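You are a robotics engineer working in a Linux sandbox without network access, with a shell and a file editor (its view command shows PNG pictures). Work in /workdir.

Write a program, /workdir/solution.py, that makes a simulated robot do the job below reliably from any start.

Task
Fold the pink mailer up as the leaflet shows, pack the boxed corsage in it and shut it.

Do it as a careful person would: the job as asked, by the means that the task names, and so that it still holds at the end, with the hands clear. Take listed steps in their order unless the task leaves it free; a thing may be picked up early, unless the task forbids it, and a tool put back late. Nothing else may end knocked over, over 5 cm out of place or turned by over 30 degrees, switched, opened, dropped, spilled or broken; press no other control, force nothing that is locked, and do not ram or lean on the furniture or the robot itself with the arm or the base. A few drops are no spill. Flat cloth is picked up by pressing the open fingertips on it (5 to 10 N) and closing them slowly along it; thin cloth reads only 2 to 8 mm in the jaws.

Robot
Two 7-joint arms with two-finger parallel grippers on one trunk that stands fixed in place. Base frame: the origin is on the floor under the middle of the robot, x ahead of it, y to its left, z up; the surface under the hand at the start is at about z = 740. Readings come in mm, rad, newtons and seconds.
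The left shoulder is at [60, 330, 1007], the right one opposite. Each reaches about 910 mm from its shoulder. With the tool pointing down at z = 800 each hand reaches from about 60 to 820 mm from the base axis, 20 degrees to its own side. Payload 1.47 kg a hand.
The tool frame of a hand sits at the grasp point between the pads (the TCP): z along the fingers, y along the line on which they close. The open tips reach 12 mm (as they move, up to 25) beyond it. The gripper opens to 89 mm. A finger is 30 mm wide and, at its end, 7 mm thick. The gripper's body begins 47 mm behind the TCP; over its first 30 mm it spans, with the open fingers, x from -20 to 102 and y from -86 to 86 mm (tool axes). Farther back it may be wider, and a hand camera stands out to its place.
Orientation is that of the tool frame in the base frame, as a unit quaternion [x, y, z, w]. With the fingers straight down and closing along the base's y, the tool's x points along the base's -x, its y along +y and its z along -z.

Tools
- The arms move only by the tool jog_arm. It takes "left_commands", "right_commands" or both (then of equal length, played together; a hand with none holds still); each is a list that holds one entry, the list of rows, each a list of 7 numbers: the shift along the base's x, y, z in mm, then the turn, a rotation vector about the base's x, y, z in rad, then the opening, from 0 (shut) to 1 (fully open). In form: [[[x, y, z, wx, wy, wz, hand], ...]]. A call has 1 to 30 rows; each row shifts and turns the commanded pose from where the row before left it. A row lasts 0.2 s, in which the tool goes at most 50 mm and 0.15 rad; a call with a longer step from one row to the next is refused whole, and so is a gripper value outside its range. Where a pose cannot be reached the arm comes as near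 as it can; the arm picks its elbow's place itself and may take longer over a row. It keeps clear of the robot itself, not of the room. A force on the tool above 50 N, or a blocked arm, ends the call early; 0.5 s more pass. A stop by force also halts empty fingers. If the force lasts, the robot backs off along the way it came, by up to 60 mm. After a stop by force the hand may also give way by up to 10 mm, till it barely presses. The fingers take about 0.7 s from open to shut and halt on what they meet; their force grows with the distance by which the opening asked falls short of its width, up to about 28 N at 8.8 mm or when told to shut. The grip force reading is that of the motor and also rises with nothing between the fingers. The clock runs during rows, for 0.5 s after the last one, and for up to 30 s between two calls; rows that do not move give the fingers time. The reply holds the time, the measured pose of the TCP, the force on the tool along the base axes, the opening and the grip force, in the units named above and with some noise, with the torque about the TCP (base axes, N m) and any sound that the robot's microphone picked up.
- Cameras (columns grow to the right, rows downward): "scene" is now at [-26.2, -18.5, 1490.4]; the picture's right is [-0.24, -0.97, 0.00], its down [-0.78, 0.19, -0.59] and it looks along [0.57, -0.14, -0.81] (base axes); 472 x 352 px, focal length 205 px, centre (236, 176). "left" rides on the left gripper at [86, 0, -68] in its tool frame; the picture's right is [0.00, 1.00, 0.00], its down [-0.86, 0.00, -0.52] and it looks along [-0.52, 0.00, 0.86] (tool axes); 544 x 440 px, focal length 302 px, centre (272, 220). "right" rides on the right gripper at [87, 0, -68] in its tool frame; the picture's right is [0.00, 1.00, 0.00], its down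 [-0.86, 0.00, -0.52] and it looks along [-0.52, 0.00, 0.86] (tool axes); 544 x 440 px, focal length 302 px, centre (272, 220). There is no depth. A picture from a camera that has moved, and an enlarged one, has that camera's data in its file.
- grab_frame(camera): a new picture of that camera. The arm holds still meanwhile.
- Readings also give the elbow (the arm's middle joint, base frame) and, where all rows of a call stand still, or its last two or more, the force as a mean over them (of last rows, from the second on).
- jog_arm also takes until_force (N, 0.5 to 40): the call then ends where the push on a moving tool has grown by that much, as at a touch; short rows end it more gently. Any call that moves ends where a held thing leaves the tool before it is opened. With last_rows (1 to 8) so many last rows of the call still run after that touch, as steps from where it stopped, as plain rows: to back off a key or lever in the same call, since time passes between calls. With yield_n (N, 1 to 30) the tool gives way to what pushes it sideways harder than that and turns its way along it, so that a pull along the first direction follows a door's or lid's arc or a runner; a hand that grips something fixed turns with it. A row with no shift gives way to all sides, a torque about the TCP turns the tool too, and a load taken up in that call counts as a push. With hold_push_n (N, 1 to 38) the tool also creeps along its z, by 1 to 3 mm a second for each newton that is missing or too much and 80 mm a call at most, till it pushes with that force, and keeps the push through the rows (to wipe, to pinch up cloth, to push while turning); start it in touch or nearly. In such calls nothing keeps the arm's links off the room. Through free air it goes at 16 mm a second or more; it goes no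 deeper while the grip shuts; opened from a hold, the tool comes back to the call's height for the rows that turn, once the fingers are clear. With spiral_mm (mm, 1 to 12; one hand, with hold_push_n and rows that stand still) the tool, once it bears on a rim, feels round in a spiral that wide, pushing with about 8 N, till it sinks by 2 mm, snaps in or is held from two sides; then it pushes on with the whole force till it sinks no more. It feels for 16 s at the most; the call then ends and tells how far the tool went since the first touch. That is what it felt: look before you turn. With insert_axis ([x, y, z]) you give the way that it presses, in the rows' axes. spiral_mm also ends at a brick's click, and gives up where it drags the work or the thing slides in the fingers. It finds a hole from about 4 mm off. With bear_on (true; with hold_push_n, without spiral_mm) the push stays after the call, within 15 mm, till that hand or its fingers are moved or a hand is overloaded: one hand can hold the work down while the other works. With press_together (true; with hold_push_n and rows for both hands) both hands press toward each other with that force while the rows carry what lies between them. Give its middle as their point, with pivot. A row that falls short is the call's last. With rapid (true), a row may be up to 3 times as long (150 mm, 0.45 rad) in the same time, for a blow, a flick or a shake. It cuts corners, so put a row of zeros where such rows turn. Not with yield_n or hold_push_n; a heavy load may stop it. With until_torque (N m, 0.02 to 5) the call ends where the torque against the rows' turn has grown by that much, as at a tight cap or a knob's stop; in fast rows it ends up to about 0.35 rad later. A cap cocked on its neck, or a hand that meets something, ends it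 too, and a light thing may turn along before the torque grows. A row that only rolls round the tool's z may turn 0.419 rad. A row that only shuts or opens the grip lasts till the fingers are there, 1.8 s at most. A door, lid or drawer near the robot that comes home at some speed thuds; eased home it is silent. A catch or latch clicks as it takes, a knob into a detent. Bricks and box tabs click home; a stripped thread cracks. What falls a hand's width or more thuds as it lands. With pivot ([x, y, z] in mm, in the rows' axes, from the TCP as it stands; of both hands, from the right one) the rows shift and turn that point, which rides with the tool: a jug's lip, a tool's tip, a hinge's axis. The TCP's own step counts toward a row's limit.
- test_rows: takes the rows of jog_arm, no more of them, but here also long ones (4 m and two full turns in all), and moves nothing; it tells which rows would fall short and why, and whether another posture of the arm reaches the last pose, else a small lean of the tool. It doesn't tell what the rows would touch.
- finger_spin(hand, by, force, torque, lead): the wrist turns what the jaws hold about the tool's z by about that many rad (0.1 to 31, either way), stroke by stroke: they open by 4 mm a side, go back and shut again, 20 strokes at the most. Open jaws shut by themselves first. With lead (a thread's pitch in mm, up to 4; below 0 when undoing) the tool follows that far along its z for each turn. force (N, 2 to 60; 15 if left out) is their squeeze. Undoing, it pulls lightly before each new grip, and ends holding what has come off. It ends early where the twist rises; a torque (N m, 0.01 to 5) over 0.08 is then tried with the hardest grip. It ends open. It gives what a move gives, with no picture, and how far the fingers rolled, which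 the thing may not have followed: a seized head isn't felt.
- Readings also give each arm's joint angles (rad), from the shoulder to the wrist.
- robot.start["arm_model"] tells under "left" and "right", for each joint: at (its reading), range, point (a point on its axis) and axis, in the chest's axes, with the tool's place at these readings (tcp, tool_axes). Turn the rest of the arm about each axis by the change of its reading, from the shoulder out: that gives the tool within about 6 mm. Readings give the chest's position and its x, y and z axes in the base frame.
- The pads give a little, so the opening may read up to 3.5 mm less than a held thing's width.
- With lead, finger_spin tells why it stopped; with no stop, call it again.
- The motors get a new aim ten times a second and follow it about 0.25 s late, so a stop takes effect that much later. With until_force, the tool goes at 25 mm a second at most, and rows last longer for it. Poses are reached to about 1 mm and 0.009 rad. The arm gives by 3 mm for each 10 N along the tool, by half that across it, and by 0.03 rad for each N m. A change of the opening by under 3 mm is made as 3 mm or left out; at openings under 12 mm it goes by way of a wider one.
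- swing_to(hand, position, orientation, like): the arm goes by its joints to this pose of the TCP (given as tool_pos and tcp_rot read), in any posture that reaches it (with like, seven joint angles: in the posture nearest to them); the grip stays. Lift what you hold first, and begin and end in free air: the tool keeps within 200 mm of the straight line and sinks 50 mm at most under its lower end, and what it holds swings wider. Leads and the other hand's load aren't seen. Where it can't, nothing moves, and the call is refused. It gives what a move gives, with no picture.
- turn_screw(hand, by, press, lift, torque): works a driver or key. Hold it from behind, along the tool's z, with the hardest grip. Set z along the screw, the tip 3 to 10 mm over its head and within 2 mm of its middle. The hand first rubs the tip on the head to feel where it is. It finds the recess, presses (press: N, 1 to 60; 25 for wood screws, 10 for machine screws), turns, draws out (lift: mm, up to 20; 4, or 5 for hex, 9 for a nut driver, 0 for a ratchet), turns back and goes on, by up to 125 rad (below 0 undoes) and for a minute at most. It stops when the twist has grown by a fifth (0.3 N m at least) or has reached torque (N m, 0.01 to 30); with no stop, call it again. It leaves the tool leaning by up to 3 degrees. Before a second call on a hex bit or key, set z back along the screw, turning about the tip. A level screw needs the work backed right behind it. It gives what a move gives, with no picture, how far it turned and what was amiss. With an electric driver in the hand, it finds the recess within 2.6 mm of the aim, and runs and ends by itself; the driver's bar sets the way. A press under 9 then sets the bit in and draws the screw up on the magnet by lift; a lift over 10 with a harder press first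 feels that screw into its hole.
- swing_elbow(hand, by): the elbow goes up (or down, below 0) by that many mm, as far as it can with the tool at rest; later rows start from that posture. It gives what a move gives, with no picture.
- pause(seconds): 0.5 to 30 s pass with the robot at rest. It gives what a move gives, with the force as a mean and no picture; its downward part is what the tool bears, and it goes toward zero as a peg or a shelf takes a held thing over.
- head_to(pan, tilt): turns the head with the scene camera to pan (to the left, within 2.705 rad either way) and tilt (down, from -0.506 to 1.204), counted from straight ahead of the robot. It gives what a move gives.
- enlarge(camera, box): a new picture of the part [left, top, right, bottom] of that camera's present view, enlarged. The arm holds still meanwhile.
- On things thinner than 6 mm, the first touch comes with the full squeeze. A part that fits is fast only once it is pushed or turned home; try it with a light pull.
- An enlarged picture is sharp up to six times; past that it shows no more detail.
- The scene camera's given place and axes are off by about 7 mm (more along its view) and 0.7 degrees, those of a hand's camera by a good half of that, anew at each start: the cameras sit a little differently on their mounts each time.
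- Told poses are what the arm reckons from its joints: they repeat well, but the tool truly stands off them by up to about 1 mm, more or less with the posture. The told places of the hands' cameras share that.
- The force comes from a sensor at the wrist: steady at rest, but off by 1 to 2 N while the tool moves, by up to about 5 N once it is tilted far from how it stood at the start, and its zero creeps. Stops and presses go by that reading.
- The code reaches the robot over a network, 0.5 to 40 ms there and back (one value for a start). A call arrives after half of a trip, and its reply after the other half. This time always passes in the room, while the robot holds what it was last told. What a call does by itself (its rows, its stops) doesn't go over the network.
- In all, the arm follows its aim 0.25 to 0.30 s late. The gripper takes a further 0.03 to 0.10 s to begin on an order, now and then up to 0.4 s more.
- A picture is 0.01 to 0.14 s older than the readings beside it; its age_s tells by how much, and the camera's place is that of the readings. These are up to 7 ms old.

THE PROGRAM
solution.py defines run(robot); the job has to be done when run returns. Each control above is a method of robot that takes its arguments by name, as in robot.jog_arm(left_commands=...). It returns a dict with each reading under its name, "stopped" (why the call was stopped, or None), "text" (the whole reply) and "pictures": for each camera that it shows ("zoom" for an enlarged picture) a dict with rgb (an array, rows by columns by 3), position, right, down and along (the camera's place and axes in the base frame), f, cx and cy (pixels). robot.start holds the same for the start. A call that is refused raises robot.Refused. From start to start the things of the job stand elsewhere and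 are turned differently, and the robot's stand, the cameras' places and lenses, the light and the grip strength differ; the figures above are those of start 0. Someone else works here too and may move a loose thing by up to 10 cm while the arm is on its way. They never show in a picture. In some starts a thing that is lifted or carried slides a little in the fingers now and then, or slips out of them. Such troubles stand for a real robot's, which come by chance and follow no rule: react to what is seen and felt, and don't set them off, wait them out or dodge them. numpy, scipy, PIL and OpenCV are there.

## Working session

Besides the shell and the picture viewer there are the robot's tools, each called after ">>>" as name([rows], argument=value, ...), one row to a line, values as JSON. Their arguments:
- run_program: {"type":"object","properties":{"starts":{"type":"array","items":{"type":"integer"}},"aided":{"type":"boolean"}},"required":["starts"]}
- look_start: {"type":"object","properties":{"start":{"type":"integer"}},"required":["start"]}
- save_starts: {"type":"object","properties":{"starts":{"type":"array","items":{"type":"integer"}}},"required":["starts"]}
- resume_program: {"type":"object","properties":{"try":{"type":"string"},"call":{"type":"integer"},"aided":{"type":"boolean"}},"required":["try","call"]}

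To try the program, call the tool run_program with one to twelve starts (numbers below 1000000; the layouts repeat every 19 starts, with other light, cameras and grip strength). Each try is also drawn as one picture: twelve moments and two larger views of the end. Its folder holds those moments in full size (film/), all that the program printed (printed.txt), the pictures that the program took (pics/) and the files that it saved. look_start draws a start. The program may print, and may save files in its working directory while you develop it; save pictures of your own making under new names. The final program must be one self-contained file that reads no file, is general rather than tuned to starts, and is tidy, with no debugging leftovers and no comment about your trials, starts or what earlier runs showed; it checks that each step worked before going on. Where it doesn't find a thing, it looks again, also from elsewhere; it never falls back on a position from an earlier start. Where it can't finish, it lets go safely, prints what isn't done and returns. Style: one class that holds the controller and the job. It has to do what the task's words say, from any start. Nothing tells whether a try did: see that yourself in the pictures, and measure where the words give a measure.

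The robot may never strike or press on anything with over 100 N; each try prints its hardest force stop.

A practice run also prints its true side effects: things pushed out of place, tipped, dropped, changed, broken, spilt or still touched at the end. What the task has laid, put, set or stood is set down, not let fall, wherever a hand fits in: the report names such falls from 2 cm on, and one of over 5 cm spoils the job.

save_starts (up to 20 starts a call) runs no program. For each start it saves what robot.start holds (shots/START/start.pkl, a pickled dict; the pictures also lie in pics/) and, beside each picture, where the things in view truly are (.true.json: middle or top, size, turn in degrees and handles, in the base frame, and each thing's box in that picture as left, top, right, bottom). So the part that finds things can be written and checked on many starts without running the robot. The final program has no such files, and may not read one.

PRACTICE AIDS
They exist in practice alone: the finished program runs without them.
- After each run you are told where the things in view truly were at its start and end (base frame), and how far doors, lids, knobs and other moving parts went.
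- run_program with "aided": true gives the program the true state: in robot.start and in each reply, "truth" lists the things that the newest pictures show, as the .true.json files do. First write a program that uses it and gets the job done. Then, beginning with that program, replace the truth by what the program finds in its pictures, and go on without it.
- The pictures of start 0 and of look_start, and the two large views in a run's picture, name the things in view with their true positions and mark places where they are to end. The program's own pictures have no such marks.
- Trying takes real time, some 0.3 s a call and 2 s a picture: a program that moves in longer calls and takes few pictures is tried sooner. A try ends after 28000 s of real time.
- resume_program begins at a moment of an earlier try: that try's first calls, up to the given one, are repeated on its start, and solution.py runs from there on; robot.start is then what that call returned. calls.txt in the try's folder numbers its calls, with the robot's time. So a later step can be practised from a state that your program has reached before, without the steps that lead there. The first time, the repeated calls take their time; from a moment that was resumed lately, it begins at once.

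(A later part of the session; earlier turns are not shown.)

```bash
cd /workdir && sed -n 420,860p job.py
```

```text
            rays = np.einsum('pji,nj->pni', turns, self.rays(view, pixels + normals * (gap * scale)[:, None]))
            depth = -eyes[:, None, 2] / np.where(rays[..., 2] == 0, 1e-9, rays[..., 2])
            cells = np.int32(np.clip((eyes[:, None, :2] + rays[..., :2] * depth[..., None]) * 2 + 600, 0, 1199))
            hit = (PANEL_MAP[cells[..., 0], cells[..., 1]] == np.arange(len(turns))[:, None]) & (depth > 0)
            return np.where(hit, depth, np.inf)

        depth, within, beyond = view['f'] / scale, depths(-2.5), depths(3.5).min(0)
        own, within = within[PANEL_OF, np.arange(len(depth))], within.min(0)
        shows = np.isfinite(within) & (within > np.where(np.isinf(own), depth, own) - 1)
        shows &= np.where(flutes, beyond > depth - 12, np.isinf(beyond) & (face * toward[:, 2] >= 0))
        shows &= np.all((pixels > 6) & (pixels < np.array(view['red'].shape[::-1]) - 6), 1) & (depth > 30)
        crowded = (cdist(pixels[shows], pixels[flutes]) < 4 * scale[flutes]) & (depth[shows, None] > depth[flutes] + 15)
        shows[shows] = ~crowded.any(1)
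        return pixels, normals, scale, shows * np.minimum(length / scale, 1)

    def fall(self, view, pixels, normals):
        """How steeply the pink ends at these pixels, going outward; about 1 at a clear edge."""
        return -np.sum(sample(view['slope'], pixels) * normals, -1)

    def support(self, views, shape):
        """How many border points are seen to be edges, less those that lie in plain pink; and how many should show."""
        counts = np.zeros(2)
        for view in views:
            pixels, normals, scale, shows = self.edges(view, shape)
            steps = normals * scale[:, None]
            seen = np.clip(3 * self.fall(view, pixels + steps * vec(-1, 0, 1)[:, None, None], normals).max(0) - 0.4, 0, 1)
            plain = (1 - seen) * (sample(view['red'], pixels + steps * vec(0, 1.5, 3)[:, None, None]).min(0) > 0.4)
            counts += (seen - 0.7 * plain) @ shows, shows.sum()
        return counts

    def agreement(self, views, shape):
        seen, due = self.support(views, shape)
        return seen / max(due, 100)

    def misses(self, view, shape, span):
        """Looks across the border for the end of the pink: which points find it, their normals, how far off it is and how sure."""
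        pixels, normals, scale, shows = self.edges(view, shape)
        offsets = np.linspace(-span, span, 33)[:, None] * np.maximum(scale, 0.8) / scale
        fall = self.fall(view, pixels + normals * (offsets * scale)[..., None], normals)
        best = np.argmax(fall * np.hanning(49)[8:-8, None], 0), np.arange(len(scale))
        near = (np.abs(offsets - offsets[best]) * scale < 1.6) * np.maximum(fall - 0.6 * fall[best], 0)
        found = (shows > 0) & (fall[best] > 0.17)
        weights = shows * np.clip(2.5 * fall[best], 0, 1) ** 2 / (0.6 + view['f'] / scale / 400) ** 2
        return found, (normals / scale[:, None])[found], (offsets * near).sum(0)[found] / near.sum(0)[found], weights[found]

    def fit(self, views, shape, slack, spans, learn=False):
        """Draws the shape onto the edges that the views show; slack is how far each of its numbers may be off.
        The cameras' mounts and each view's own small error are fitted with it; with learn, the mounts are kept."""
        free, mounts = np.flatnonzero(slack), self.mounts
        stiff = block_diag(np.diag(slack[free] ** -2.0), self.knowledge, *[np.diag(VIEW_SLACK[view['camera']] ** -2.0) for view in views])
        change, first, prior = np.zeros(len(stiff)), len(free), shape
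        for view in views:
            view['nudge'] = np.zeros(6)
        for span in spans:
            points = np.array([self.border(shape + step) for step in (0, *0.1 * np.eye(len(shape))[free])])
            rows, misses, weights = [], [], []
            for number, view in enumerate(views):
                found, normals, miss, weight = self.misses(view, shape, span)
                pixels = [*self.project(view, points[:, found])[0], *[self.project(view, points[0, found], step)[0] for step in 0.1 * np.eye(6)]]
                slopes = np.sum((pixels[1:] - pixels[0]) * normals, 2).T * 10
                cameras = np.eye(3 + len(views))[[view['camera'], 3 + number]].sum(0)
                rows.append(np.hstack([slopes[:, :first], np.kron(cameras, slopes[:, first:])]))
                misses.append(miss)
                weights.append(weight)
            rows, misses, weights, step = np.vstack(rows), np.concatenate(misses), np.concatenate(weights), 0 * change
            for width in span * vec(1, 0.6, 0.4, 0.3):
                pull = rows.T * weights / (1 + ((misses - rows @ step) / width) ** 2) ** 2
                step = np.linalg.solve(pull @ rows + stiff, pull @ misses - stiff @ change)
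            change += step
            shape, self.mounts = prior + change[:first] @ np.eye(len(shape))[free], mounts + change[first:first + 18].reshape(3, 6)
            for view, nudge in zip(views, change[first + 18:].reshape(-1, 6)):
                view['nudge'] = nudge
        if learn:
            self.knowledge = np.linalg.inv(np.linalg.inv(pull @ rows + stiff)[first:first + 18, first:first + 18])
        else:
            for view in views:
                view['nudge'] += (self.mounts - mounts)[view['camera']]
            self.mounts = mounts
        return shape

    def scan(self, views, shape, hinge):
        """The shape with the angle of one crease that best fits the views."""
        angles = np.arange(-45 if hinge == 'lid' else 0, 100, 1.5 if hinge in ('lid', 'back wall') else 2.5)
        trials = np.tile(shape, (len(angles), 1))
        trials[:, 6 + HINGES.index(hinge)] = angles
        return max(trials, key=lambda trial: self.support(views, trial)[0])

    def slack(self, shape, hinges):
        """How far each number of the shape may have changed; flat creases and those of finished walls stay as they are."""
        fold = dict(zip(HINGES, shape[6:]), base=0)
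        loose = [name in hinges or (fold[name] or fold[PANELS[name][0]]) and fold[name] != 90 for name in HINGES]
        return np.concatenate([(5, 5, 2), vec(0.7, 0.4, 0.7) * self.walled, 4 * np.array(loose, bool)])

    @property
    def walled(self):
        return any(self.fold[name + ' wall top'] == 90 for name in NAME.values())

    def follow(self, views, shape, hinges):
        for hinge in hinges:
            shape = self.scan(views, shape, hinge)
        return self.fit(views, shape, self.slack(shape, hinges), (9, 6, 4, 2.5, 2))

    def search(self, view, shape, span, swing, step):
        """The place and heading near those of the shape at which the border best fits the view."""
        coarse = self.view(view, view['camera'], 0.5 * step * self.project(view, vec(*shape[:2], TABLE))[1])
        shows, shifts, best = np.flatnonzero(self.edges(view, shape)[3] > 0.2)[::3], grid(span, step), (-np.inf, shape)
        for turn in np.arange(-swing, swing + 0.1, step / 3):
            turned = shape + np.eye(len(shape))[2] * turn
            pixels = self.project(view, self.border(turned)[shows] + shifts[:, None])[0]
            score = np.clip(self.fall(coarse, pixels, self.edges(view, turned)[1][shows]), -0.6, 0.6).sum(1)
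            if score.max() > best[0]:
                turned[:2] += shifts[score.argmax(), :2]
                best = score.max(), turned
        return best[1]

    def look(self, side, *hinges):
        """Finds the mailer anew with the head's and one hand's camera; hinges are the creases that may stand at any angle."""
        for half in (66, 85, 110):
            views = [self.zoom(self.world((30, 0, 50)), half), self.picture(NAME[side])]
            shape = self.follow(views, self.shape, hinges)
            if self.agreement(views, shape) < 0.5:
                found = self.search(views[0], self.shape, 2 * half - 6, 36, 9)
                shape = max(shape, self.follow(views, found, hinges), key=lambda shape: self.agreement(views, shape))
                self.note(f'searched {found[:3] - self.shape[:3]}')
            self.seen(views, shape, hinges)
            if self.agreement(views, shape) > 0.25:
                return self.adopt(self.fit(views, shape, self.slack(shape, hinges), (4, 2.5, 2), learn=not self.walled))
            self.go(side, self.here(side, (0, side * 25, 25)))
        raise RuntimeError('the mailer is not to be seen')

    def table_edge(self):
        """The x at which the table's top begins above its dark rim."""
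        view = self.zoom(self.origin - (100, 0, 0), 100)
        x, y = np.meshgrid(np.arange(100, self.origin[0] - 40), self.origin[1] + np.arange(-330, 331, 10))
        light = sample(np.log(view['rgb'][..., 1:].sum(2) + 20), self.project(view, np.dstack([x, y, 0 * x + TABLE]))[0])
        rise = np.tanh(light[:, 6:] - light[:, :-6]).mean(0)
        self.note(f'edge {x[0, rise.argmax() + 3]} {rise.max():.2f}')
        return x[0, rise.argmax() + 3] if rise.max() > 0.15 else self.origin[0] - HALF_U - WALL

    # ------------------------------------------------------------------ seeing the corsage

    def corsage_fits(self, view, places, angles, blur):
        """How well the red rose, the green leaves and the rim of the dark pad fit, at each angle and place."""
        scale = np.median(self.project(view, places)[1])
        red, green, blue = np.log(cv2.split(cv2.GaussianBlur(view['rgb'], (0, 0), max(blur * scale, 0.7)) + 10))
        tints = np.dstack([red - green, 2 * green - red - blue])
        image = np.dstack([tints - np.clip(np.median(tints, (0, 1)), -0.1, 0.1), red])
        rims = [PAD_RIM[:, :3] + out * (1.2 * blur + 0.7) * PAD_RIM[:, 3:] for out in (1, -1)]
        fits = []
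        for angle in angles:
            rose, leaves, beside, outside, inside = [sample(image, self.project(view, places[:, None] + part @ rot('z', angle).T)[0])
                                                     for part in (ROSE, LEAVES, BESIDE_ROSE, *rims)]
            fits.append([np.clip((rose[..., 0] - np.median(beside[..., 0], 1)[:, None]) / 0.35, -1, 1).mean(1),
                         np.tanh(leaves[..., 1] / 0.3).mean(1) - np.tanh(beside[..., 1] / 0.3).mean(1).clip(0),
                         np.tanh((outside - inside)[..., 2] / 0.3).mean(1)])
        return np.array(fits)

    def spot_corsage(self, view, place, span):
        """The middle of the corsage's foot and its angle, if the view shows it within span of a place and at its height."""
        places, angles = place + grid(span, 5), np.arange(-200, -20, 10)
        rgb = sample(cv2.GaussianBlur(view['rgb'], (0, 0), 2), self.project(view, places[:, None] + ROSE[0])[0])[:, 0]
        places = places[rgb[:, 0] > 1.1 * rgb[:, 1]]
        if not len(places):
            return None
        for blur, step, turn in ((3, 1.5, 3), (1.5, 0.5, 1), (1, 0.5, 1)):
            fits = self.corsage_fits(view, places, angles, blur)
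            row, column = np.unravel_index(fits.sum(1).argmax(), (len(angles), len(places)))
            place, angle, fit = places[column], angles[row], fits[row, :, column]
            places, angles = place + grid(4 * step, step), angle + turn * np.arange(-4, 5)
        self.spotted(place, angle, fit)
        return (place, angle) if fit.sum() > 1.25 and fit.min() > 0.12 else None

    def find_corsage(self, side):
        """Looks for the corsage from where the hand is, and then from above other parts of the table."""
        middle = self.origin + (100, side * 150, 0)
        for lookout in (None, (20, 300, 0), (120, 330, 50), (-40, 60, 90), (60, 430, 90), (160, 180, 30)):
            if lookout:
                place = self.origin + (lookout[0], side * lookout[1], 250)
                self.go(side, self.here(side, (0, 0, max(0, 190 - self.tip(side)[2]))))
                self.enter(side, [(place, hand(side, yaw=lookout[2]), FULL)])
            found = self.spot_corsage(self.picture(NAME[side]), middle, 380) or self.spot_corsage(self.zoom(middle, 100), middle, 380)
            if found:
                return found
        raise RuntimeError('the corsage is not to be seen')

    # ------------------------------------------------------------------ holding

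    def hold(self, side, u, v, push=20.0, lean=35.0, yaw=0.0, pull=0.0):
        """Bears on the card with the shut fingers while the other hand works."""
        axes = hand(side, lean, yaw)

        def over(height, out=0.0):
            return self.at(vec(u, side * (v + out), CARD + 7 * sin(lean) + height), axes)

        self.enter(side, [over(130, 50), over(60, 5), over(1), over(68), over(143, 90)])
        self.look(side)
        self.go(side, over(60, 5), over(12), over(1))
        self.bear(side, push, vec(-0.12 * push - pull, side * 0.04 * push, 0))
        self.note('hold', side)

    def bear(self, side, push, shift, sink=0.0):
        """Presses down and stays so; shift makes up for the way in which the arm gives sideways."""
        press = dict(hold_push_n=push, bear_on=True, insert_axis=[0, 0, -1])
        touch, idle, overloads = self.here(side), self.force(side), self.overloads
        load = [self.here(side, shift * across - vec(0, 0, sink * min(1, 2 * down) + (1 + 0.22 * push) * down))
                for across, down in ((0, 0.15), (0.15, 0.35), (0.4, 0.6), (0.7, 0.85), (0.9, 1), (1, 1))]
        self.go(side, *load, step=4)
        self.go(side, *[self.here(side)] * 5, **press)
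        ease = (self.force(side) - idle) * vec(0.55, 0.55, 0)
        if np.linalg.norm(ease) > 2:
            self.go(side, *[self.here(side, ease * part) for part in (0.5, 1, 1)], **press)
        else:
            ease *= 0
        self.holds[side], self.strain[side] = (touch, push, shift, sink), shift + ease - vec(0, 0, 0.38 * push)
        if self.overloads > overloads:
            self.renew_hold(side)

    def renew_hold(self, side):
        touch, *press = self.holds.pop(side)
        self.settle(side)
        self.go(side, touch, touch, step=5)
        self.bear(side, *press)
        self.note('hold renewed', side)

    def renew_holds(self):
        """An overload of either hand ends every push that was left on."""
        self.overloads += 1
        if self.overloads > 12:
            raise RuntimeError('the hands are overloaded again and again')
        for side in list(self.holds):
            self.renew_hold(side)

    def ease(self, side, rise=12.0):
        """Takes the push off a hand that bears down."""
        position, axes = self.measured(side)
        self.holds.pop(side, None)
        self.aim[side] = position + self.axes @ self.strain.pop(side, vec(0, 0, 0)), axes
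        self.go(side, *[(point, axes, self.width[side]) for point in
                        ((position + self.aim[side][0]) / 2, position, position + vec(0, 0, rise))])
        self.settle(side)

    def let_up(self, side):
        self.ease(side)
        self.go(side, self.here(side, (0, 0, 55)), self.here(side, (0, side * 90, 130)))

    def drag(self, x, y):
        """Slides the blank to a place and squares it, held lightly by the ends of its back ears between the two hands."""
        def beside(side, gap, height, part=0.0):
            turn = rot('z', self.heading * (1 - part))
            spot = self.origin + (goal - self.origin) * part + turn @ vec(80, side * (158 + gap), floor[side] + height + reach(0))
            return spot, turn @ hand(side, yaw=90), 0.0

        def slide(side, gap):
            count = int(max(abs(self.heading) / 3, np.linalg.norm(goal - self.origin) / 11)) + 1
            return [beside(side, gap, 1.4, part) for part in (*np.linspace(0, 1, count + 1), 1)]

        goal, floor = vec(x, y, self.origin[2]), dict.fromkeys(NAME, 0.0)
        for side in NAME:
            self.enter(side, [beside(side, 8, 170), *slide(side, 0), beside(side, 8, 170, 1)])
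        self.look(RIGHT)
        for _ in range(5):
            self.move({side: [beside(side, 7, 170), beside(side, 7, 30)] for side in NAME})
            before = self.origin
            self.look(RIGHT)
            if np.linalg.norm(self.origin - before) > 6:
                self.move({side: [self.here(side, (0, 0, 140))] for side in NAME})
                continue
            self.move({side: [beside(side, 7, 4)] for side in NAME})
            idle = {side: self.force(side) for side in NAME}
            for side in NAME:
                self.go(side, beside(side, 7, -4), step=1, until_force=2)
                floor[side] = np.clip(self.tip(side)[2], -2, 2)
            self.move({side: [beside(side, 7, 2.5), beside(side, 2, 1.4)] for side in NAME}, step=3)
            for gap in (-2, -3, -4):
                self.move({side: [beside(side, gap, 1.4)] * 2 for side in NAME}, step=2)
                self.note(f'squeeze {gap} floor {floor[LEFT]:.1f} {floor[RIGHT]:.1f}', LEFT, RIGHT)
                if sum(side * (self.force(side) - idle[side])[1] for side in NAME) > 3:
                    break
            self.move({side: slide(side, gap) for side in NAME})
            self.note('dragged', LEFT, RIGHT)
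            self.origin, self.axes = goal, np.eye(3)
            self.move({side: [self.here(side, (0, side * 8, up)) for up in (1, 8, 170)] for side in NAME})
            self.look(RIGHT)
            self.note(f'drag miss {self.origin - goal} {self.heading:.1f}')
            if np.linalg.norm(goal - self.origin) < 8 and abs(self.heading) < 3:
                return
        raise RuntimeError('the blank could not be laid straight')

    # ------------------------------------------------------------------ front wall, back wall and ears

    def flick(self, side, hinge, edge, outward, yaw, lead, path, then, width=FULL):
        """Raises a flap that lies flat: a pad presses on its edge and takes it up by friction.
        The path gives the edge's way as shifts from where it lies; then is the way that the hand takes next."""
        outward = vec(*outward, 0)
        axes = Rotation.from_rotvec(1.05 * CARD / width * np.cross([0, 0, 1], outward)).as_matrix() @ hand(side, yaw=yaw)
        radius = path[-1] @ path[-1] / (-2 * path[-1] @ outward)

        def pad(out, shift=(0, 0, 0)):
            return self.at(vec(*edge, 0) + outward * out + shift, axes, width, outward)

        def raised():
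            self.look(side, hinge)
            return radius * sin(min(self.fold[hinge], 90)) > 13

        self.enter(side, [pad(7, (0, 0, 130)), pad(7), pad(-lead, path[-1]), pad(15, path[-1] * vec(0, 0, 1)), *then])
        for more in (0, 1.5, 3, 4.5, -1.5, 1, 3, 6):
            if raised():
                return
            self.go(side, pad(7, (0, 0, 12)), pad(7, (0, 0, 4)))
            self.go(side, pad(7, (0, 0, -4)), step=1, until_force=2)
            floor = vec(0, 0, self.measured(side)[0][2] - pad(7)[0][2])
            dip = vec(0, 0, -0.8 - 0.3 * lead * max(outward[0], 0))
            way = [pad(-(lead + more) * part, floor + dip * part) for part in (0, 0.5, 1, 1)]
            way += [pad(-lead - more, floor + shift) for shift in (dip + vec(0, 0, 1.5), *path)]
            self.go(side, *way)
            self.note(f'flicked {floor[2]:.1f}', side)
            self.go(side, pad(15, path[-1]), pad(15, path[-1] * vec(0, 0, 1)))
        if not raised():
            raise RuntimeError(f'the {hinge} could not be raised')

    def fold_until(self, side, hinge, least, fold, leave, dwell, *others):
        """Takes a flap beyond its place, holds it there till the crease sets and looks whether it stays."""
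        for _ in range(3):
            self.go(side, *fold())
            self.note(hinge + ' over', side, -side)
            self.wait(dwell)
            self.go(side, *leave())
            self.look(side, *others, hinge)
            self.note(hinge + ' done')
            if self.fold[hinge] >= least:
                return
        raise RuntimeError(f'the {hinge} does not stay folded')

    def front_wall(self, side):
        front = vec(-1, 0, 0)

        def pad(angle, radius):
            axes = hand(side, yaw=90, pitch=np.interp(angle, (40, 90), (15, 3)), lean=np.interp(angle, (70, 120), (0, 24)))
            point = vec(-HALF_U - radius * cos(angle) - 1.5 * sin(angle), side * np.interp(angle, (30, 90), (35, 55)),
                        1.5 + radius * sin(angle) - 1.5 * cos(angle) + 15 * abs(axes[2, 0]))
            return self.at(point, axes, FULL, front)

        def fold():
            return [pad(25, 82), pad(4, 68)] + [pad(angle, np.interp(angle, (5, 45), (54, 46))) for angle in range(5, 146, 10)]

        def leave():
            return [*fold()[-2:7:-1], pad(70, 130)]

        path = [vec(58 * (1 - cos(angle)) - ease, 0, 58 * sin(angle)) for angle, ease in ((6, 0), (18, 0), (32, 1), (46, 2), (58, 3))]
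        away = self.at(vec(-20, side * 130, 140), hand(side, yaw=95), FULL)
        self.flick(side, 'front wall', (-HALF_U - WALL, side * 35), front[:2], 90, 12.0, path, [*fold(), *leave(), away])
        self.fold_until(side, 'front wall', 70, fold, leave, 7)
        self.go(side, away)

    def back_wall(self, side):
        """Lifts the lid by a wing, and the back wall with it, as far as the holding hand leaves room."""
        def pad(angle, radius):
            axes = hand(side, yaw=95, pitch=np.interp(angle, (30, 70), (-10, 0)))
            return self.at(vec(HALF_U + radius * cos(angle), side * 108, radius * sin(angle)), axes, FULL, vec(1, 0, 0))

        def fold():
            return [pad(25, 172), pad(2, 168)] + [pad(angle, np.interp(angle, (2, 20, 60), (156, 147, 136)))
                                                  for angle in (2, 5, 10, *range(20, 61, 10), 72)]

        def leave():
            return [pad(55, 138), pad(40, 150), pad(30, 200), pad(45, 270)]

        path = [vec(-156 * (1 - cos(angle)), 0, 156 * sin(angle)) for angle in (2, 7, 15, 24, 33, 42)]
        self.flick(side, 'back wall', (211.0, side * 107.3), (0.97, side * 0.242), 104, 7.0, path, fold() + leave())
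        self.fold_until(side, 'back wall', 26, fold, leave, 2)

    def back_over(self, side):
        def pad(angle, out=0.0, up=0.0):
            inward = max(angle, 90)
            point = vec(HALF_U + 221 * cos(angle) - 20 * cos(inward) + out, side * np.interp(angle, (30, 90), (45, 10)),
                        221 * sin(angle) - 20 * sin(inward) + up)
            return self.at(point, hand(side, np.interp(angle, (30, 100), (14, 0)), 90), FULL, vec(1, 0, 0))

        def fold():
            first = np.clip(self.fold['back wall'] - 5, 22, 70)
            return [pad(first, 12, 60), pad(first, 10)] + [pad(angle) for angle in range(30, 151, 10) if angle > first]

        def leave():
            return [pad(angle) for angle in range(140, 69, -10)] + [pad(70, 0, 65)]

        away = self.at(vec(0, side * 200, 240), hand(side, yaw=90))
        self.enter(side, [pad(27, 5, 90), *fold(), *leave(), away])
        self.look(side, 'back wall')
        self.fold_until(side, 'back wall', 70, fold, leave, 7)
        self.go(side, away)

    def tow(self, side, x, y):
        """Slides the blank to another place by its front wall."""
        def astride(z, width):
            lean = 90 - self.fold['front wall']
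            return self.at(vec(-HALF_U - z * sin(lean), side * 45, z), hand(side, yaw=90, pitch=lean), width)

        shift = vec(x, y, self.origin[2]) - self.origin
        position, axes, _ = astride(35, 0)
        self.go(-side, self.here(-side, (0, max(shift[1], 0), 0)))
        self.enter(side, [astride(140, 40), astride(35, 40), (position + shift, axes, 0), (position + shift + vec(0, 0, 105), axes, 40)])
        self.look(side)
        for _ in range(3):
            if np.linalg.norm(self.origin[:2] - (x, y)) < 15:
                return
            self.go(side, astride(85, 40), astride(35, 40), *[astride(35, 0)] * 4)
            self.carry(side, x, y)
            self.go(side, *[self.here(side, width=40)] * 2, astride(140, 40))
            self.look(side)
            self.note('towed', side)
        raise RuntimeError('the blank could not be moved')

    def ears(self, side):
        """Sweeps both ears of one side round with the shut fingers."""
        def tip(end, angle, radius=None, gap=0.0, rise=0.0):
            axes = hand(side, lean=50, swing=12 if end > 0 else -14 + 4 * side)
            corners = np.array([[x, y, 0] for x in (-15, 15) for y in (-7, 7)]) @ axes.T
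            along, push = vec(-end * sin(angle), side * cos(angle), 0), vec(-end * cos(angle), -side * sin(angle), 0)
            point = vec(end * 58.0, side * EAR_V, 16 + rise) + along * (radius or 39 - 10 * sin(2 * angle))
            return self.at(point - push * (1.5 + gap + max(corners @ push)), axes)

        def fold(end):
            return [tip(end, 0, 85, 20, 35), tip(end, 0, 36, 20)] + [tip(end, angle) for angle in (*range(0, 157, 15), 162, 162, 162)]

        def leave(end):
            return [tip(end, angle) for angle in (140, 120, 100, 80, 60)] + [tip(end, 20, 100, 0, 35), entry()]

        def entry():
            return self.at(vec(0, side * 190, 105), hand(side, lean=42))

        self.enter(side, [entry(), *fold(-1), *leave(-1), *fold(1), *leave(1)])
        self.look(side)
        for end, name in ((-1, 'front'), (1, 'back')):
            self.fold_until(side, f'{NAME[side]} {name} ear', 72, lambda: fold(end), lambda: leave(end), 6.5)

    def jaws(self, side, z, width, out=0.0):
        """The hand over the middle of a side wall."""
        return self.at(vec(0, side * (EAR_V + out), z), hand(side), width)

    def straddle(self, side):
        """Holds the blank down with a finger on either side of two folded ears."""
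```

```bash
cd /workdir && sed -n 860,1296p job.py
```

```text
        """Holds the blank down with a finger on either side of two folded ears."""
        self.enter(side, [self.jaws(side, 150, 56, 70), self.jaws(side, 80, 56, 5), self.jaws(side, 6, 56, 5), self.jaws(side, 130, 30, 70)])
        self.look(side)
        self.go(side, self.jaws(side, 80, 56, 5), self.jaws(side, 16, 56, 5), self.jaws(side, 6, 56, 5))
        self.bear(side, 25, vec(-2, side * 5, 0))

    def pinch_ears(self, side):
        self.ease(side)
        self.go(side, self.jaws(side, 22, 56, 4), self.jaws(side, 22, 20, 2), *[self.jaws(side, 22, 0)] * 2)
        self.note('gripped', side)

    def free_ears(self, side):
        self.ease(side)
        self.go(side, *[self.here(side, width=30)] * 2, self.jaws(side, 85, 30), self.jaws(side, 130, 30, 70))

    # ------------------------------------------------------------------ side walls

    def finger(self, side, x, z, lean, width, which):
        """Puts the outer (1) or inner (-1) fingertip x outside a side wall's crease and z above the table."""
        return self.at(vec(-8, side * (HALF_V + x), z + 2), hand(side, lean, pitch=12), width, vec(0, side * which, 0))

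    def side_up(self, side):
        """Raises a side wall and creases it."""
        def fold():
            way = [self.finger(side, *polar(angle, radius), 10, 45, 1) for angle, radius in
                   ((14, 140), (2, 134), (2, 123), (3, 116), (8, 112), (18, 108), (31, 104), (45, 100), (60, 98), (75, 96), (90, 94))]
            return way + [self.finger(side, *polar(angle, 38, 60.7), 12, 45, 1) for angle in (110, 130, 145)]

        def leave():
            return [*fold()[-2:7:-1], self.finger(side, 90, 115, 12, 45, 1), self.finger(side, 115, 125, 12, 0, -1)]

        path = [vec(0, -side * 60 * (1 - cos(angle)), 60 * sin(angle)) for angle in (6, 18, 34, 50, 66)]
        self.flick(side, NAME[side] + ' inner wall', (-24, side * 216.5), (0, side), 0, 6.5, path, fold() + leave(), 64)
        self.fold_until(side, NAME[side] + ' outer wall', 22, fold, leave, 0.5)

    def rolling(self, side):
        """The shut fingers tip the inner wall over; then they open and go down astride the outer wall."""
        points = [(*polar(35, 115), 0), *[(*polar(angle, 90), 0) for angle in (42, 55, 70, 85, 95)]]
        points += [(*polar(angle, 34, 60.7), width) for angle, width in
                   ((120, 0), (135, 0), (135, 17), (135, 34), (135, 34), (150, 34), (165, 34), (180, 34))]
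        way = [self.finger(side, x + 7, z, 12, width, -1) for x, z, width in points]
        return way + [self.finger(side, x, z, lean, 34, 1) for x, z, lean in ((4, 48, 8), (2.5, 38, 3), (2, 28, 0))]

    def seat(self, side, u, z, width, pitch=36, out=0.0):
        """The jaws astride a side wall, pitched so far that the palm can reach its top."""
        return self.at(vec(u, side * (EAR_V + out), z), hand(side, pitch=pitch), width)

    def seating(self, side):
        return [self.seat(side, 8, 31, 34, 24, -12)] + [self.seat(side, 28, 31, width, out=out) for width, out in
                                                        ((34, -12), (28, -8), (20, -4), (14, -2))]

    def side_over(self, side, first):
        """Rolls the inner wall over the ears and pinches it against the outer wall."""
        self.enter(side, [self.finger(side, 115, 125, 12, 0, -1), *self.rolling(side), *self.seating(side),
                          self.clasp(side, 10, 0), self.clasp(side, 85, 0), self.clasp(side, 110, 0, 90)])
        self.look(side)
        way = self.rolling(side)
        self.go(side, *way[:-4])
        self.note('rolled', side)
        if first:
            self.bear(-side, 23, vec(-1.5, -side * 5, 0), 14)
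        self.go(side, *way[-4:])
        self.go(side, *self.seating(side), *[self.seat(side, 28, 31, 0)] * 18)
        self.note('pinched', side, -side)
        if first:
            self.ease(-side, 1.5)
        if self.reading[NAME[side] + '_opening'] > 15:
            raise RuntimeError(f'the {NAME[side]} inner wall is jammed')

    def lean_on(self, side, load, most, width=None):
        """Moves a hand that is in touch toward feeling this force, sinking by no more than most."""
        miss = load - self.force(side)
        sink = np.clip(0.3 * miss[2], -3, most)
        shift = vec(-0.3 * sink, side * 0.5 * sink, -sink) - np.clip(0.3 * miss, -2, 2) * vec(1, 1, 0)
        return self.go(side, *[self.here(side, shift * part, width) for part in (0.5, 0.9, 1)], step=5)

    def latch(self, side):
        """Presses the top of a pinched wall down with the palm, while the inner finger works its tabs into their slots."""
        idle, heard = self.force(side), self.clicks
        middle = self.tip(side)[1]

        def pad(z, roll, width):
            return self.at(vec(28, middle - side * 4.5, z), rot('x', side * roll) @ hand(side, pitch=36), width, vec(0, -side, 0))

        self.go(side, *[pad(31, 0, 13)] * 2, pad(31, 5, 19), *[pad(31, 10, 25)] * 2, pad(20, 10, 25), step=4)
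        self.lean_on(side, idle + vec(0, -side * 2, 18), 5)
        self.fine('palm', side)
        for push, out, most, width in ((18, 3, 3, 18), (28, 4, 4, 18), (30, 3, 3, 18), (32, 0, 2, 13), (33, 0, 2, 27),
                                       (34, 0, 2, 13), (36, 0, 2, 27), (37, 0, 2, 13), (38, 0, 2, 27)):
            stopped = self.lean_on(side, idle + vec(0, -side * out, push), most, width)
            self.fine(f'push {push}', side)
            if stopped or self.clicks > heard:
                break
        for _ in range(5 * (self.clicks > heard)):
            stopped = self.lean_on(side, idle + vec(0, -side * 2, 33), 2.5, 20)
            self.fine('home', side)
            if stopped or self.force(side)[2] > idle[2] + 26:
                break
        self.go(side, pad(27, 10, 25), pad(31, 5, 19), pad(31, 0, 13), *[self.seat(side, 28, 31, 0, out=side * middle - EAR_V)] * 5)
        self.note(f'latched {self.clicks - heard}', side, -side)
        return self.clicks > heard

    def side_wall(self, side, first):
        self.side_up(side)
        if first:
            self.pinch_ears(-side)
        self.side_over(side, first)
        if not any(self.latch(side) for _ in range(3)):
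            raise RuntimeError(f'the tabs of the {NAME[side]} wall are not in their slots')
        self.fold.update({NAME[side] + part: 90.0 for part in (' outer wall', ' wall top', ' inner wall', ' front ear', ' back ear')})
        self.fold.update({'front wall': 90.5, 'back wall': 89.0})
        self.go(side, *[self.here(side, width=30)] * 2, self.clasp(side, 33, 22), self.clasp(side, 10, 22), *[self.clasp(side, 10, 0)] * 5)

    def clasp(self, side, z, width, out=0.0):
        """The jaws astride the middle of a finished side wall."""
        return self.at(vec(-12, side * (EAR_V + out), z), hand(side, pitch=18), width)

    def carry(self, side, x, y):
        """Slides the mailer to another place by the wall that this hand pinches."""
        shift = (vec(x, y, self.origin[2]) - self.origin) @ self.axes
        self.go(side, *[self.here(side, shift * part) for part in (0.1, 0.3, 0.5, 0.7, 0.9, 1, 1)])
        self.origin = self.world(shift)

    def keep(self, side):
        """Holds the mailer down by the wall that this hand pinches."""
        self.bear(side, 20, vec(-2, side * 3, 0))

    def take_wall(self, side):
        self.enter(side, [self.clasp(side, 110, 40, 60), self.clasp(side, 70, 40), self.clasp(side, 10, 26),
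                          self.clasp(side, 85, 30), self.clasp(side, 110, 30, 90)])
        self.look(side)
        self.go(side, self.clasp(side, 75, 40), self.clasp(side, 40, 26), self.clasp(side, 10, 26), *[self.clasp(side, 10, 0)] * 5)
        self.keep(side)

    def leave_wall(self, side):
        self.ease(side, 0.5)
        self.go(side, *[self.here(side, width=30)] * 2, self.clasp(side, 85, 30), self.clasp(side, 110, 30, 90))

    # ------------------------------------------------------------------ lid

    @property
    def lid(self):
        """How far the lid stands forward of upright."""
        return self.fold['lid'] + self.fold['back wall'] - 90

    def lid_back(self, side):
        """Bends the lid back, out of the way of the second side wall."""
        def tip(angle, gap=0.0):
            point = vec(HALF_U + 85 * sin(angle) - (8 + gap) * cos(angle), side * 40, 60.5 + 85 * cos(angle) + (8 + gap) * sin(angle))
            return self.at(point, hand(side, 8, pitch=36 - angle / 4))

        def entry():
            return self.at(vec(-10, side * 150, 170), hand(side, 8, pitch=20))

        def bend():
            return [tip(-5, 25), *[tip(angle) for angle in (-5, 8, 22, 36, 48, 48, 48, 25)], tip(0, 20), entry()]

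        self.enter(side, [entry(), *bend()])
        self.look(side, 'lid')
        for _ in range(3):
            self.go(side, *bend())
            self.look(side, 'lid')
            self.note('lid back', side)
            if self.lid < -9:
                return
        raise RuntimeError('the lid stands in the way of the side wall')

    def tuck(self, side):
        """Pinches the tuck and creases it by tilting the hand one way while it takes the lid the other way."""
        def pose(angle, fold, width, along=14.0, v=35.0):
            return self.at(on_tuck(angle, fold, along, side * v), hand(side, 12, 90, angle + fold), width)

        def fold():
            lid, tuck = self.lid, self.fold['tuck flap']
            way = [pose(lid, tuck, 50, 20, 120), pose(lid, tuck, 50), *[pose(lid, tuck, 0)] * 5]
            return way + [pose(lid + (-58 - lid) * part, tuck + (112 - tuck) * part, 0) for part in np.linspace(0, 1, 9)]

        def leave():
            return [pose(-45, 85, 0), pose(-32, 60, 0), *[pose(-32, 60, 40)] * 3, pose(-32, 60, 40, 30, 160)]

        self.enter(side, [pose(-15, 0, 60, 20, 170), *fold(), *leave()])
        self.look(side, 'lid', 'tuck flap')
        self.fold_until(side, 'tuck flap', 40, fold, leave, 0.5, 'lid')

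    def wing(self, side):
        """Sweeps a wing round with the shut fingers; the lid gives way meanwhile, first forward and then back."""
        def tip(angle, radius=37.0, gap=0.0, load=1.0):
            v = WING_V + radius * cos(angle) + (1.5 + gap) * sin(angle) + 3
            inward = radius * sin(angle) - (1.5 + gap) * cos(angle) - 7 * np.clip(3 * cos(angle), -1, 1)
            point = on_lid(self.lid + 13 * load * cos(angle), 54, side * v, inward)
            return self.at(point, hand(side, 78, 90, self.lid))

        def fold():
            return [tip(0, 85, 18, 0), tip(0, 37, 14, 0)] + [tip(angle) for angle in (*range(0, 147, 15), 152, 152)]

        def leave():
            return [tip(130), tip(105), tip(80, load=0), tip(50, 50, 10, 0), tip(20, 110, 0, 0)]

        self.enter(side, [tip(20, 110, 10, 0), *fold(), *leave(), self.clasp(side, 130, 0, 100)])
        self.look(side, 'lid')
        self.fold_until(side, NAME[side] + ' lid wing', 78, fold, leave, 7)

    def steady(self, side):
        """Holds the mailer down by the top of a side wall, from outside, clear of the lid."""
        axes = hand(side, lean=62)

        def over(height, out=0.0):
            return self.at(vec(-5, side * (88 + out), WALL + 3.5 + 7 * sin(62) + height), axes)

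        self.enter(side, [over(50, 100), over(1), over(70), over(140, 90)])
        self.look(side)
        self.go(side, over(15, 5), over(6), over(1))
        self.bear(side, 15, vec(-1.5, side * 1.0, 0))

    def shut(self, side):
        """Draws the lid down with the far finger and steers the tuck in behind the front wall with the near one.
        Tells whether the lid stays shut."""
        def hook(angle, along, pitch, width=FULL, gap=0.0):
            return self.at(on_lid(angle, along, side * 15, -1.5 - gap), hand(side, 0, 90, pitch), width, vec(1, 0, 0))

        def die(angle, fold, along, down):
            far, near = on_lid(angle, along, 0, -1.5), on_tuck(angle, fold, down, 0, -1.5)
            chord = far - near
            return hook(angle, along, np.degrees(np.arctan2(chord[2], chord[0])), np.linalg.norm(chord))

        def press(height):
            return self.at(vec(-35, side * 15, WALL + 3 + height), hand(side, 5, 90))

        def draw():
            return [hook(self.lid, 140, -8, gap=8), hook(self.lid, 97, -8, gap=8)] + [
                hook(angle, np.interp(angle, (10, 50), (97, 84)), np.interp(angle, (20, 50), (-8, -26)))
                for angle in range(-20, 51, 10) if angle > self.lid]

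        def steer():
            return [die(50, 35, 76, 44), die(50, 50, 70, 42), die(51, 70, 70, 42), die(52, 85, 70, 42), die(53, 100, 70, 42),
                    die(54, 114, 70, 42), die(58, 114, 70, 41), die(62, 112, 70, 38), die(67, 108, 70, 32)]

        def close():
            return [die(70, 95, 70, 24), hook(73, 70, 0, 52), hook(76, 72, -14, 40), hook(82, 76, -14, 30), hook(88, 80, -12, 24),
                    press(4), press(3)]

        def leave():
            return [press(30), self.at(vec(-20, side * 160, 170), hand(side, 10, 90))]

        self.enter(side, [hook(-25, 180, -5, gap=-10), *draw(), *steer(), *close(), *leave()])
        self.look(side, 'lid')
        self.go(side, *draw())
        self.note('drawn', side, -side)
        self.go(side, *steer())
        self.note('steered', side, -side)
        self.go(side, *close())
        self.note('closed', side, -side)
        self.go(side, press(-5), step=2, until_force=5)
        self.note('home', side, -side)
        self.let_up(-side)
        self.wait(6)
        self.go(side, *leave())
        self.wait(3)
        self.fold['tuck flap'] = 88.0
        self.look(side, 'lid')
        self.note('shut')
        return self.lid > 82

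    # ------------------------------------------------------------------ corsage

    def over_floor(self, side, height, u=-7.0, v=0.0, width=0.0):
        """The hand that holds the corsage, squared to the mailer."""
        position, axes, _ = self.at(vec(u, side * v, height), hand(side, yaw=90), CORSAGE[1])
        return position, axes, width

    def pick(self, side, place, angle):
        """Takes the corsage by its long sides and brings it over the mailer; tells whether it is held there."""
        def over(height, width):
            return vec(*place[:2], place[2] + height + reach(min(width, CORSAGE[1]))), rot('z', angle) @ DOWN, width

        def bring():
            return [over(35, 0)] + [self.over_floor(side, *point) for point in ((40, -20, 200), (92, -52, 165), (92, -52), (92,))]

        def stays(shift, turn):
            nonlocal place, angle
            found = self.spot_corsage(self.picture(NAME[side]), place, 40)
            if not found:
                return False
            moved, turned = np.linalg.norm(found[0] - place), (found[1] - angle + 90) % 180 - 90
            place, angle = found[0], angle + turned
            return moved < shift and abs(turned) < turn

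        packed = self.within(place, HALF_U, HALF_V)
        wide = 66 if packed else 80
        if packed:
            self.go(side, over(130, wide))
        else:
            self.enter(side, [over(150, wide), over(19, wide), *bring(), self.over_floor(side, 28), self.over_floor(side, 130, -45)])
        for height, shift, turn in ((55, 30, 25), (19, 8, 8)):
            if not stays(shift, turn) or self.go(side, over(height, wide), **dict(until_force=6) if height < CORSAGE[2] else {}):
                break
        else:
            self.go(side, *[over(19, 0)] * 5)
            self.note('corsage held', side)
            if self.holds_corsage(side):
                self.go(side, *[over(35, 0)] if packed else bring())
            if self.holds_corsage(side):
                return True
        self.go(side, *[self.here(side, width=wide)] * 2, self.here(side, (0, 0, 150 - self.tip(side)[2]), wide))
        return False

    def holds_corsage(self, side):
        return abs(self.reading[NAME[side] + '_opening'] - CORSAGE[1]) < 6

    def within(self, place, u, v):
        return all(np.abs(self.local(place)[:2]) < (u, v))

    def set_down(self, side):
        """Lowers the corsage onto the middle of the floor, wherever it has slid to in the fingers."""
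        held = self.world(self.tip(side) - (0, 0, 19))
        place, _ = self.spot_corsage(self.picture(NAME[side]), held, 35) or (held, 0)
        v = np.clip(side * (self.tip(side) - self.local(place))[1], -30, 30)
        self.go(side, self.over_floor(side, self.tip(side)[2], v=v))
        self.go(side, self.over_floor(side, 10, v=v), step=3, until_force=4)
        self.note(f'corsage down {v:.1f}', side)
        if self.tip(side)[2] > 45:
            raise RuntimeError('the corsage does not go into the mailer')
        self.go(side, *[self.here(side, width=62)] * 3, self.over_floor(side, 85, v=v, width=62), self.over_floor(side, 130, -45, width=62))

    def pack(self, side):
        for _ in range(8):
            place, angle = self.find_corsage(side)
            self.note(f'corsage at {self.local(place)} {angle:.0f}')
            if self.within(place, 17, 24):
                return
            if self.pick(side, place, angle):
                self.set_down(side)
        raise RuntimeError('the corsage is not in the mailer')

    # ------------------------------------------------------------------ the job

    def park(self, side):
        y = max(self.world((60, 0, 0))[1] + side * 300, -265)
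        self.enter(side, [(vec(430, y, self.origin[2] + 250), hand(side, yaw=50), FULL)])

    def views(self, side):
        """Pictures of the flat blank from one hand, turned three ways."""
        way = []
        for yaw, u, height in ((35, 60, 240), (135, 60, 240), (85, -20, 170)):
            axes = hand(side, yaw=yaw)
            place = self.world((u, 0, height)) + axes[:, 0] * 60 + vec(0, side * 30, 0)
            way.append((np.clip(place, (330, 50 if side == LEFT else -200, 0), (520, 400 if side == LEFT else 150, 2000)), axes, FULL))
        self.enter(side, way)
        pictures = []
        for point in way:
            self.go(side, point)
            pictures.append(self.picture(NAME[side]))
        self.park(side)
        return pictures

    def survey(self):
        """Finds the flat blank, and learns from many views of it how the cameras sit on their mounts."""
        slack = np.pad((30, 30, 10), (0, 3 + len(HINGES)))
        for pan in (0.22, 0.22, 0.6, -0.2):
            self.call('head_to', pan=pan, tilt=1.0)
            self.scene = self.picture('scene')
            self.adopt(self.search(self.scene, self.shape * (slack == 0) + np.pad((420, 80), (0, len(slack) - 2)), 330, 75, 15))
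            self.park(LEFT)
            self.park(RIGHT)
            view = self.zoom(self.world((70, 0, 0)), 85)
            self.adopt(self.fit([view], self.shape, slack, (15, 10, 6, 3)))
            if self.agreement([view], self.shape) > 0.35:
                views = [*self.views(LEFT), *self.views(RIGHT), self.zoom(self.world((70, 0, 0)), 85)]
                shape = self.fit(views, self.shape, slack, (25, 18, 12, 8, 5, 3, 2))
                self.seen(views, shape, ())
                if self.agreement(views, shape) > 0.6:
                    return self.adopt(self.fit(views, shape, slack, (8, 5, 3, 2, 2), learn=True))
        raise RuntimeError('the flat blank is not to be seen')

    def let_go(self):
        """Puts down what is carried, opens the fingers and raises both hands."""
        for side in NAME:
            self.ease(side, 0.5)
            if self.holds_corsage(side) and self.width[side] == 0:
                self.go(side, self.here(side, (0, 0, 15 - self.tip(side)[2])), step=3, until_force=4)
            width = min(self.reading[NAME[side] + '_opening'] + 14, FULL)
            self.go(side, *[self.here(side, width=width)] * 3, self.here(side, (0, 0, max(0, 190 - self.tip(side)[2])), width))

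    def run(self):
        try:
            self.do_job()
        except (RuntimeError, self.robot.Refused) as reason:
            print(f'The mailer is not packed and shut: {reason}.')
            self.holds.clear()
            self.let_go()

    def do_job(self):
        self.survey()
        x = self.table_edge() + 132
        self.drag(x, np.interp(x, (385, 467), (185, 20)))
        self.hold(LEFT, 22, 30, 35, pull=3)
        self.front_wall(RIGHT)
        self.back_wall(RIGHT)
        self.let_up(LEFT)
        self.hold(LEFT, 0, 135, 20, 40)
        self.back_over(RIGHT)
        self.let_up(LEFT)

        self.tow(RIGHT, 430, 210)
        self.hold(RIGHT, -14, 142, 20, 0, 85)
        self.ears(LEFT)
        self.straddle(LEFT)
        self.let_up(RIGHT)
        self.ears(RIGHT)

        self.side_wall(RIGHT, first=True)
        self.free_ears(LEFT)
        self.carry(RIGHT, 415, 138)
        self.keep(RIGHT)
        self.lid_back(LEFT)
        self.side_wall(LEFT, first=False)
        self.keep(LEFT)
        self.leave_wall(RIGHT)

        self.tuck(RIGHT)
        self.wing(RIGHT)
        self.take_wall(RIGHT)
        self.leave_wall(LEFT)
        self.wing(LEFT)
        self.leave_wall(RIGHT)

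        self.pack(RIGHT)
        for _ in range(3):
            self.steady(LEFT)
            if self.shut(RIGHT):
                return
            self.look(RIGHT, 'tuck flap', 'lid')
        raise RuntimeError('the lid does not stay shut')


def run(robot):
    MailerJob(robot).run()
```

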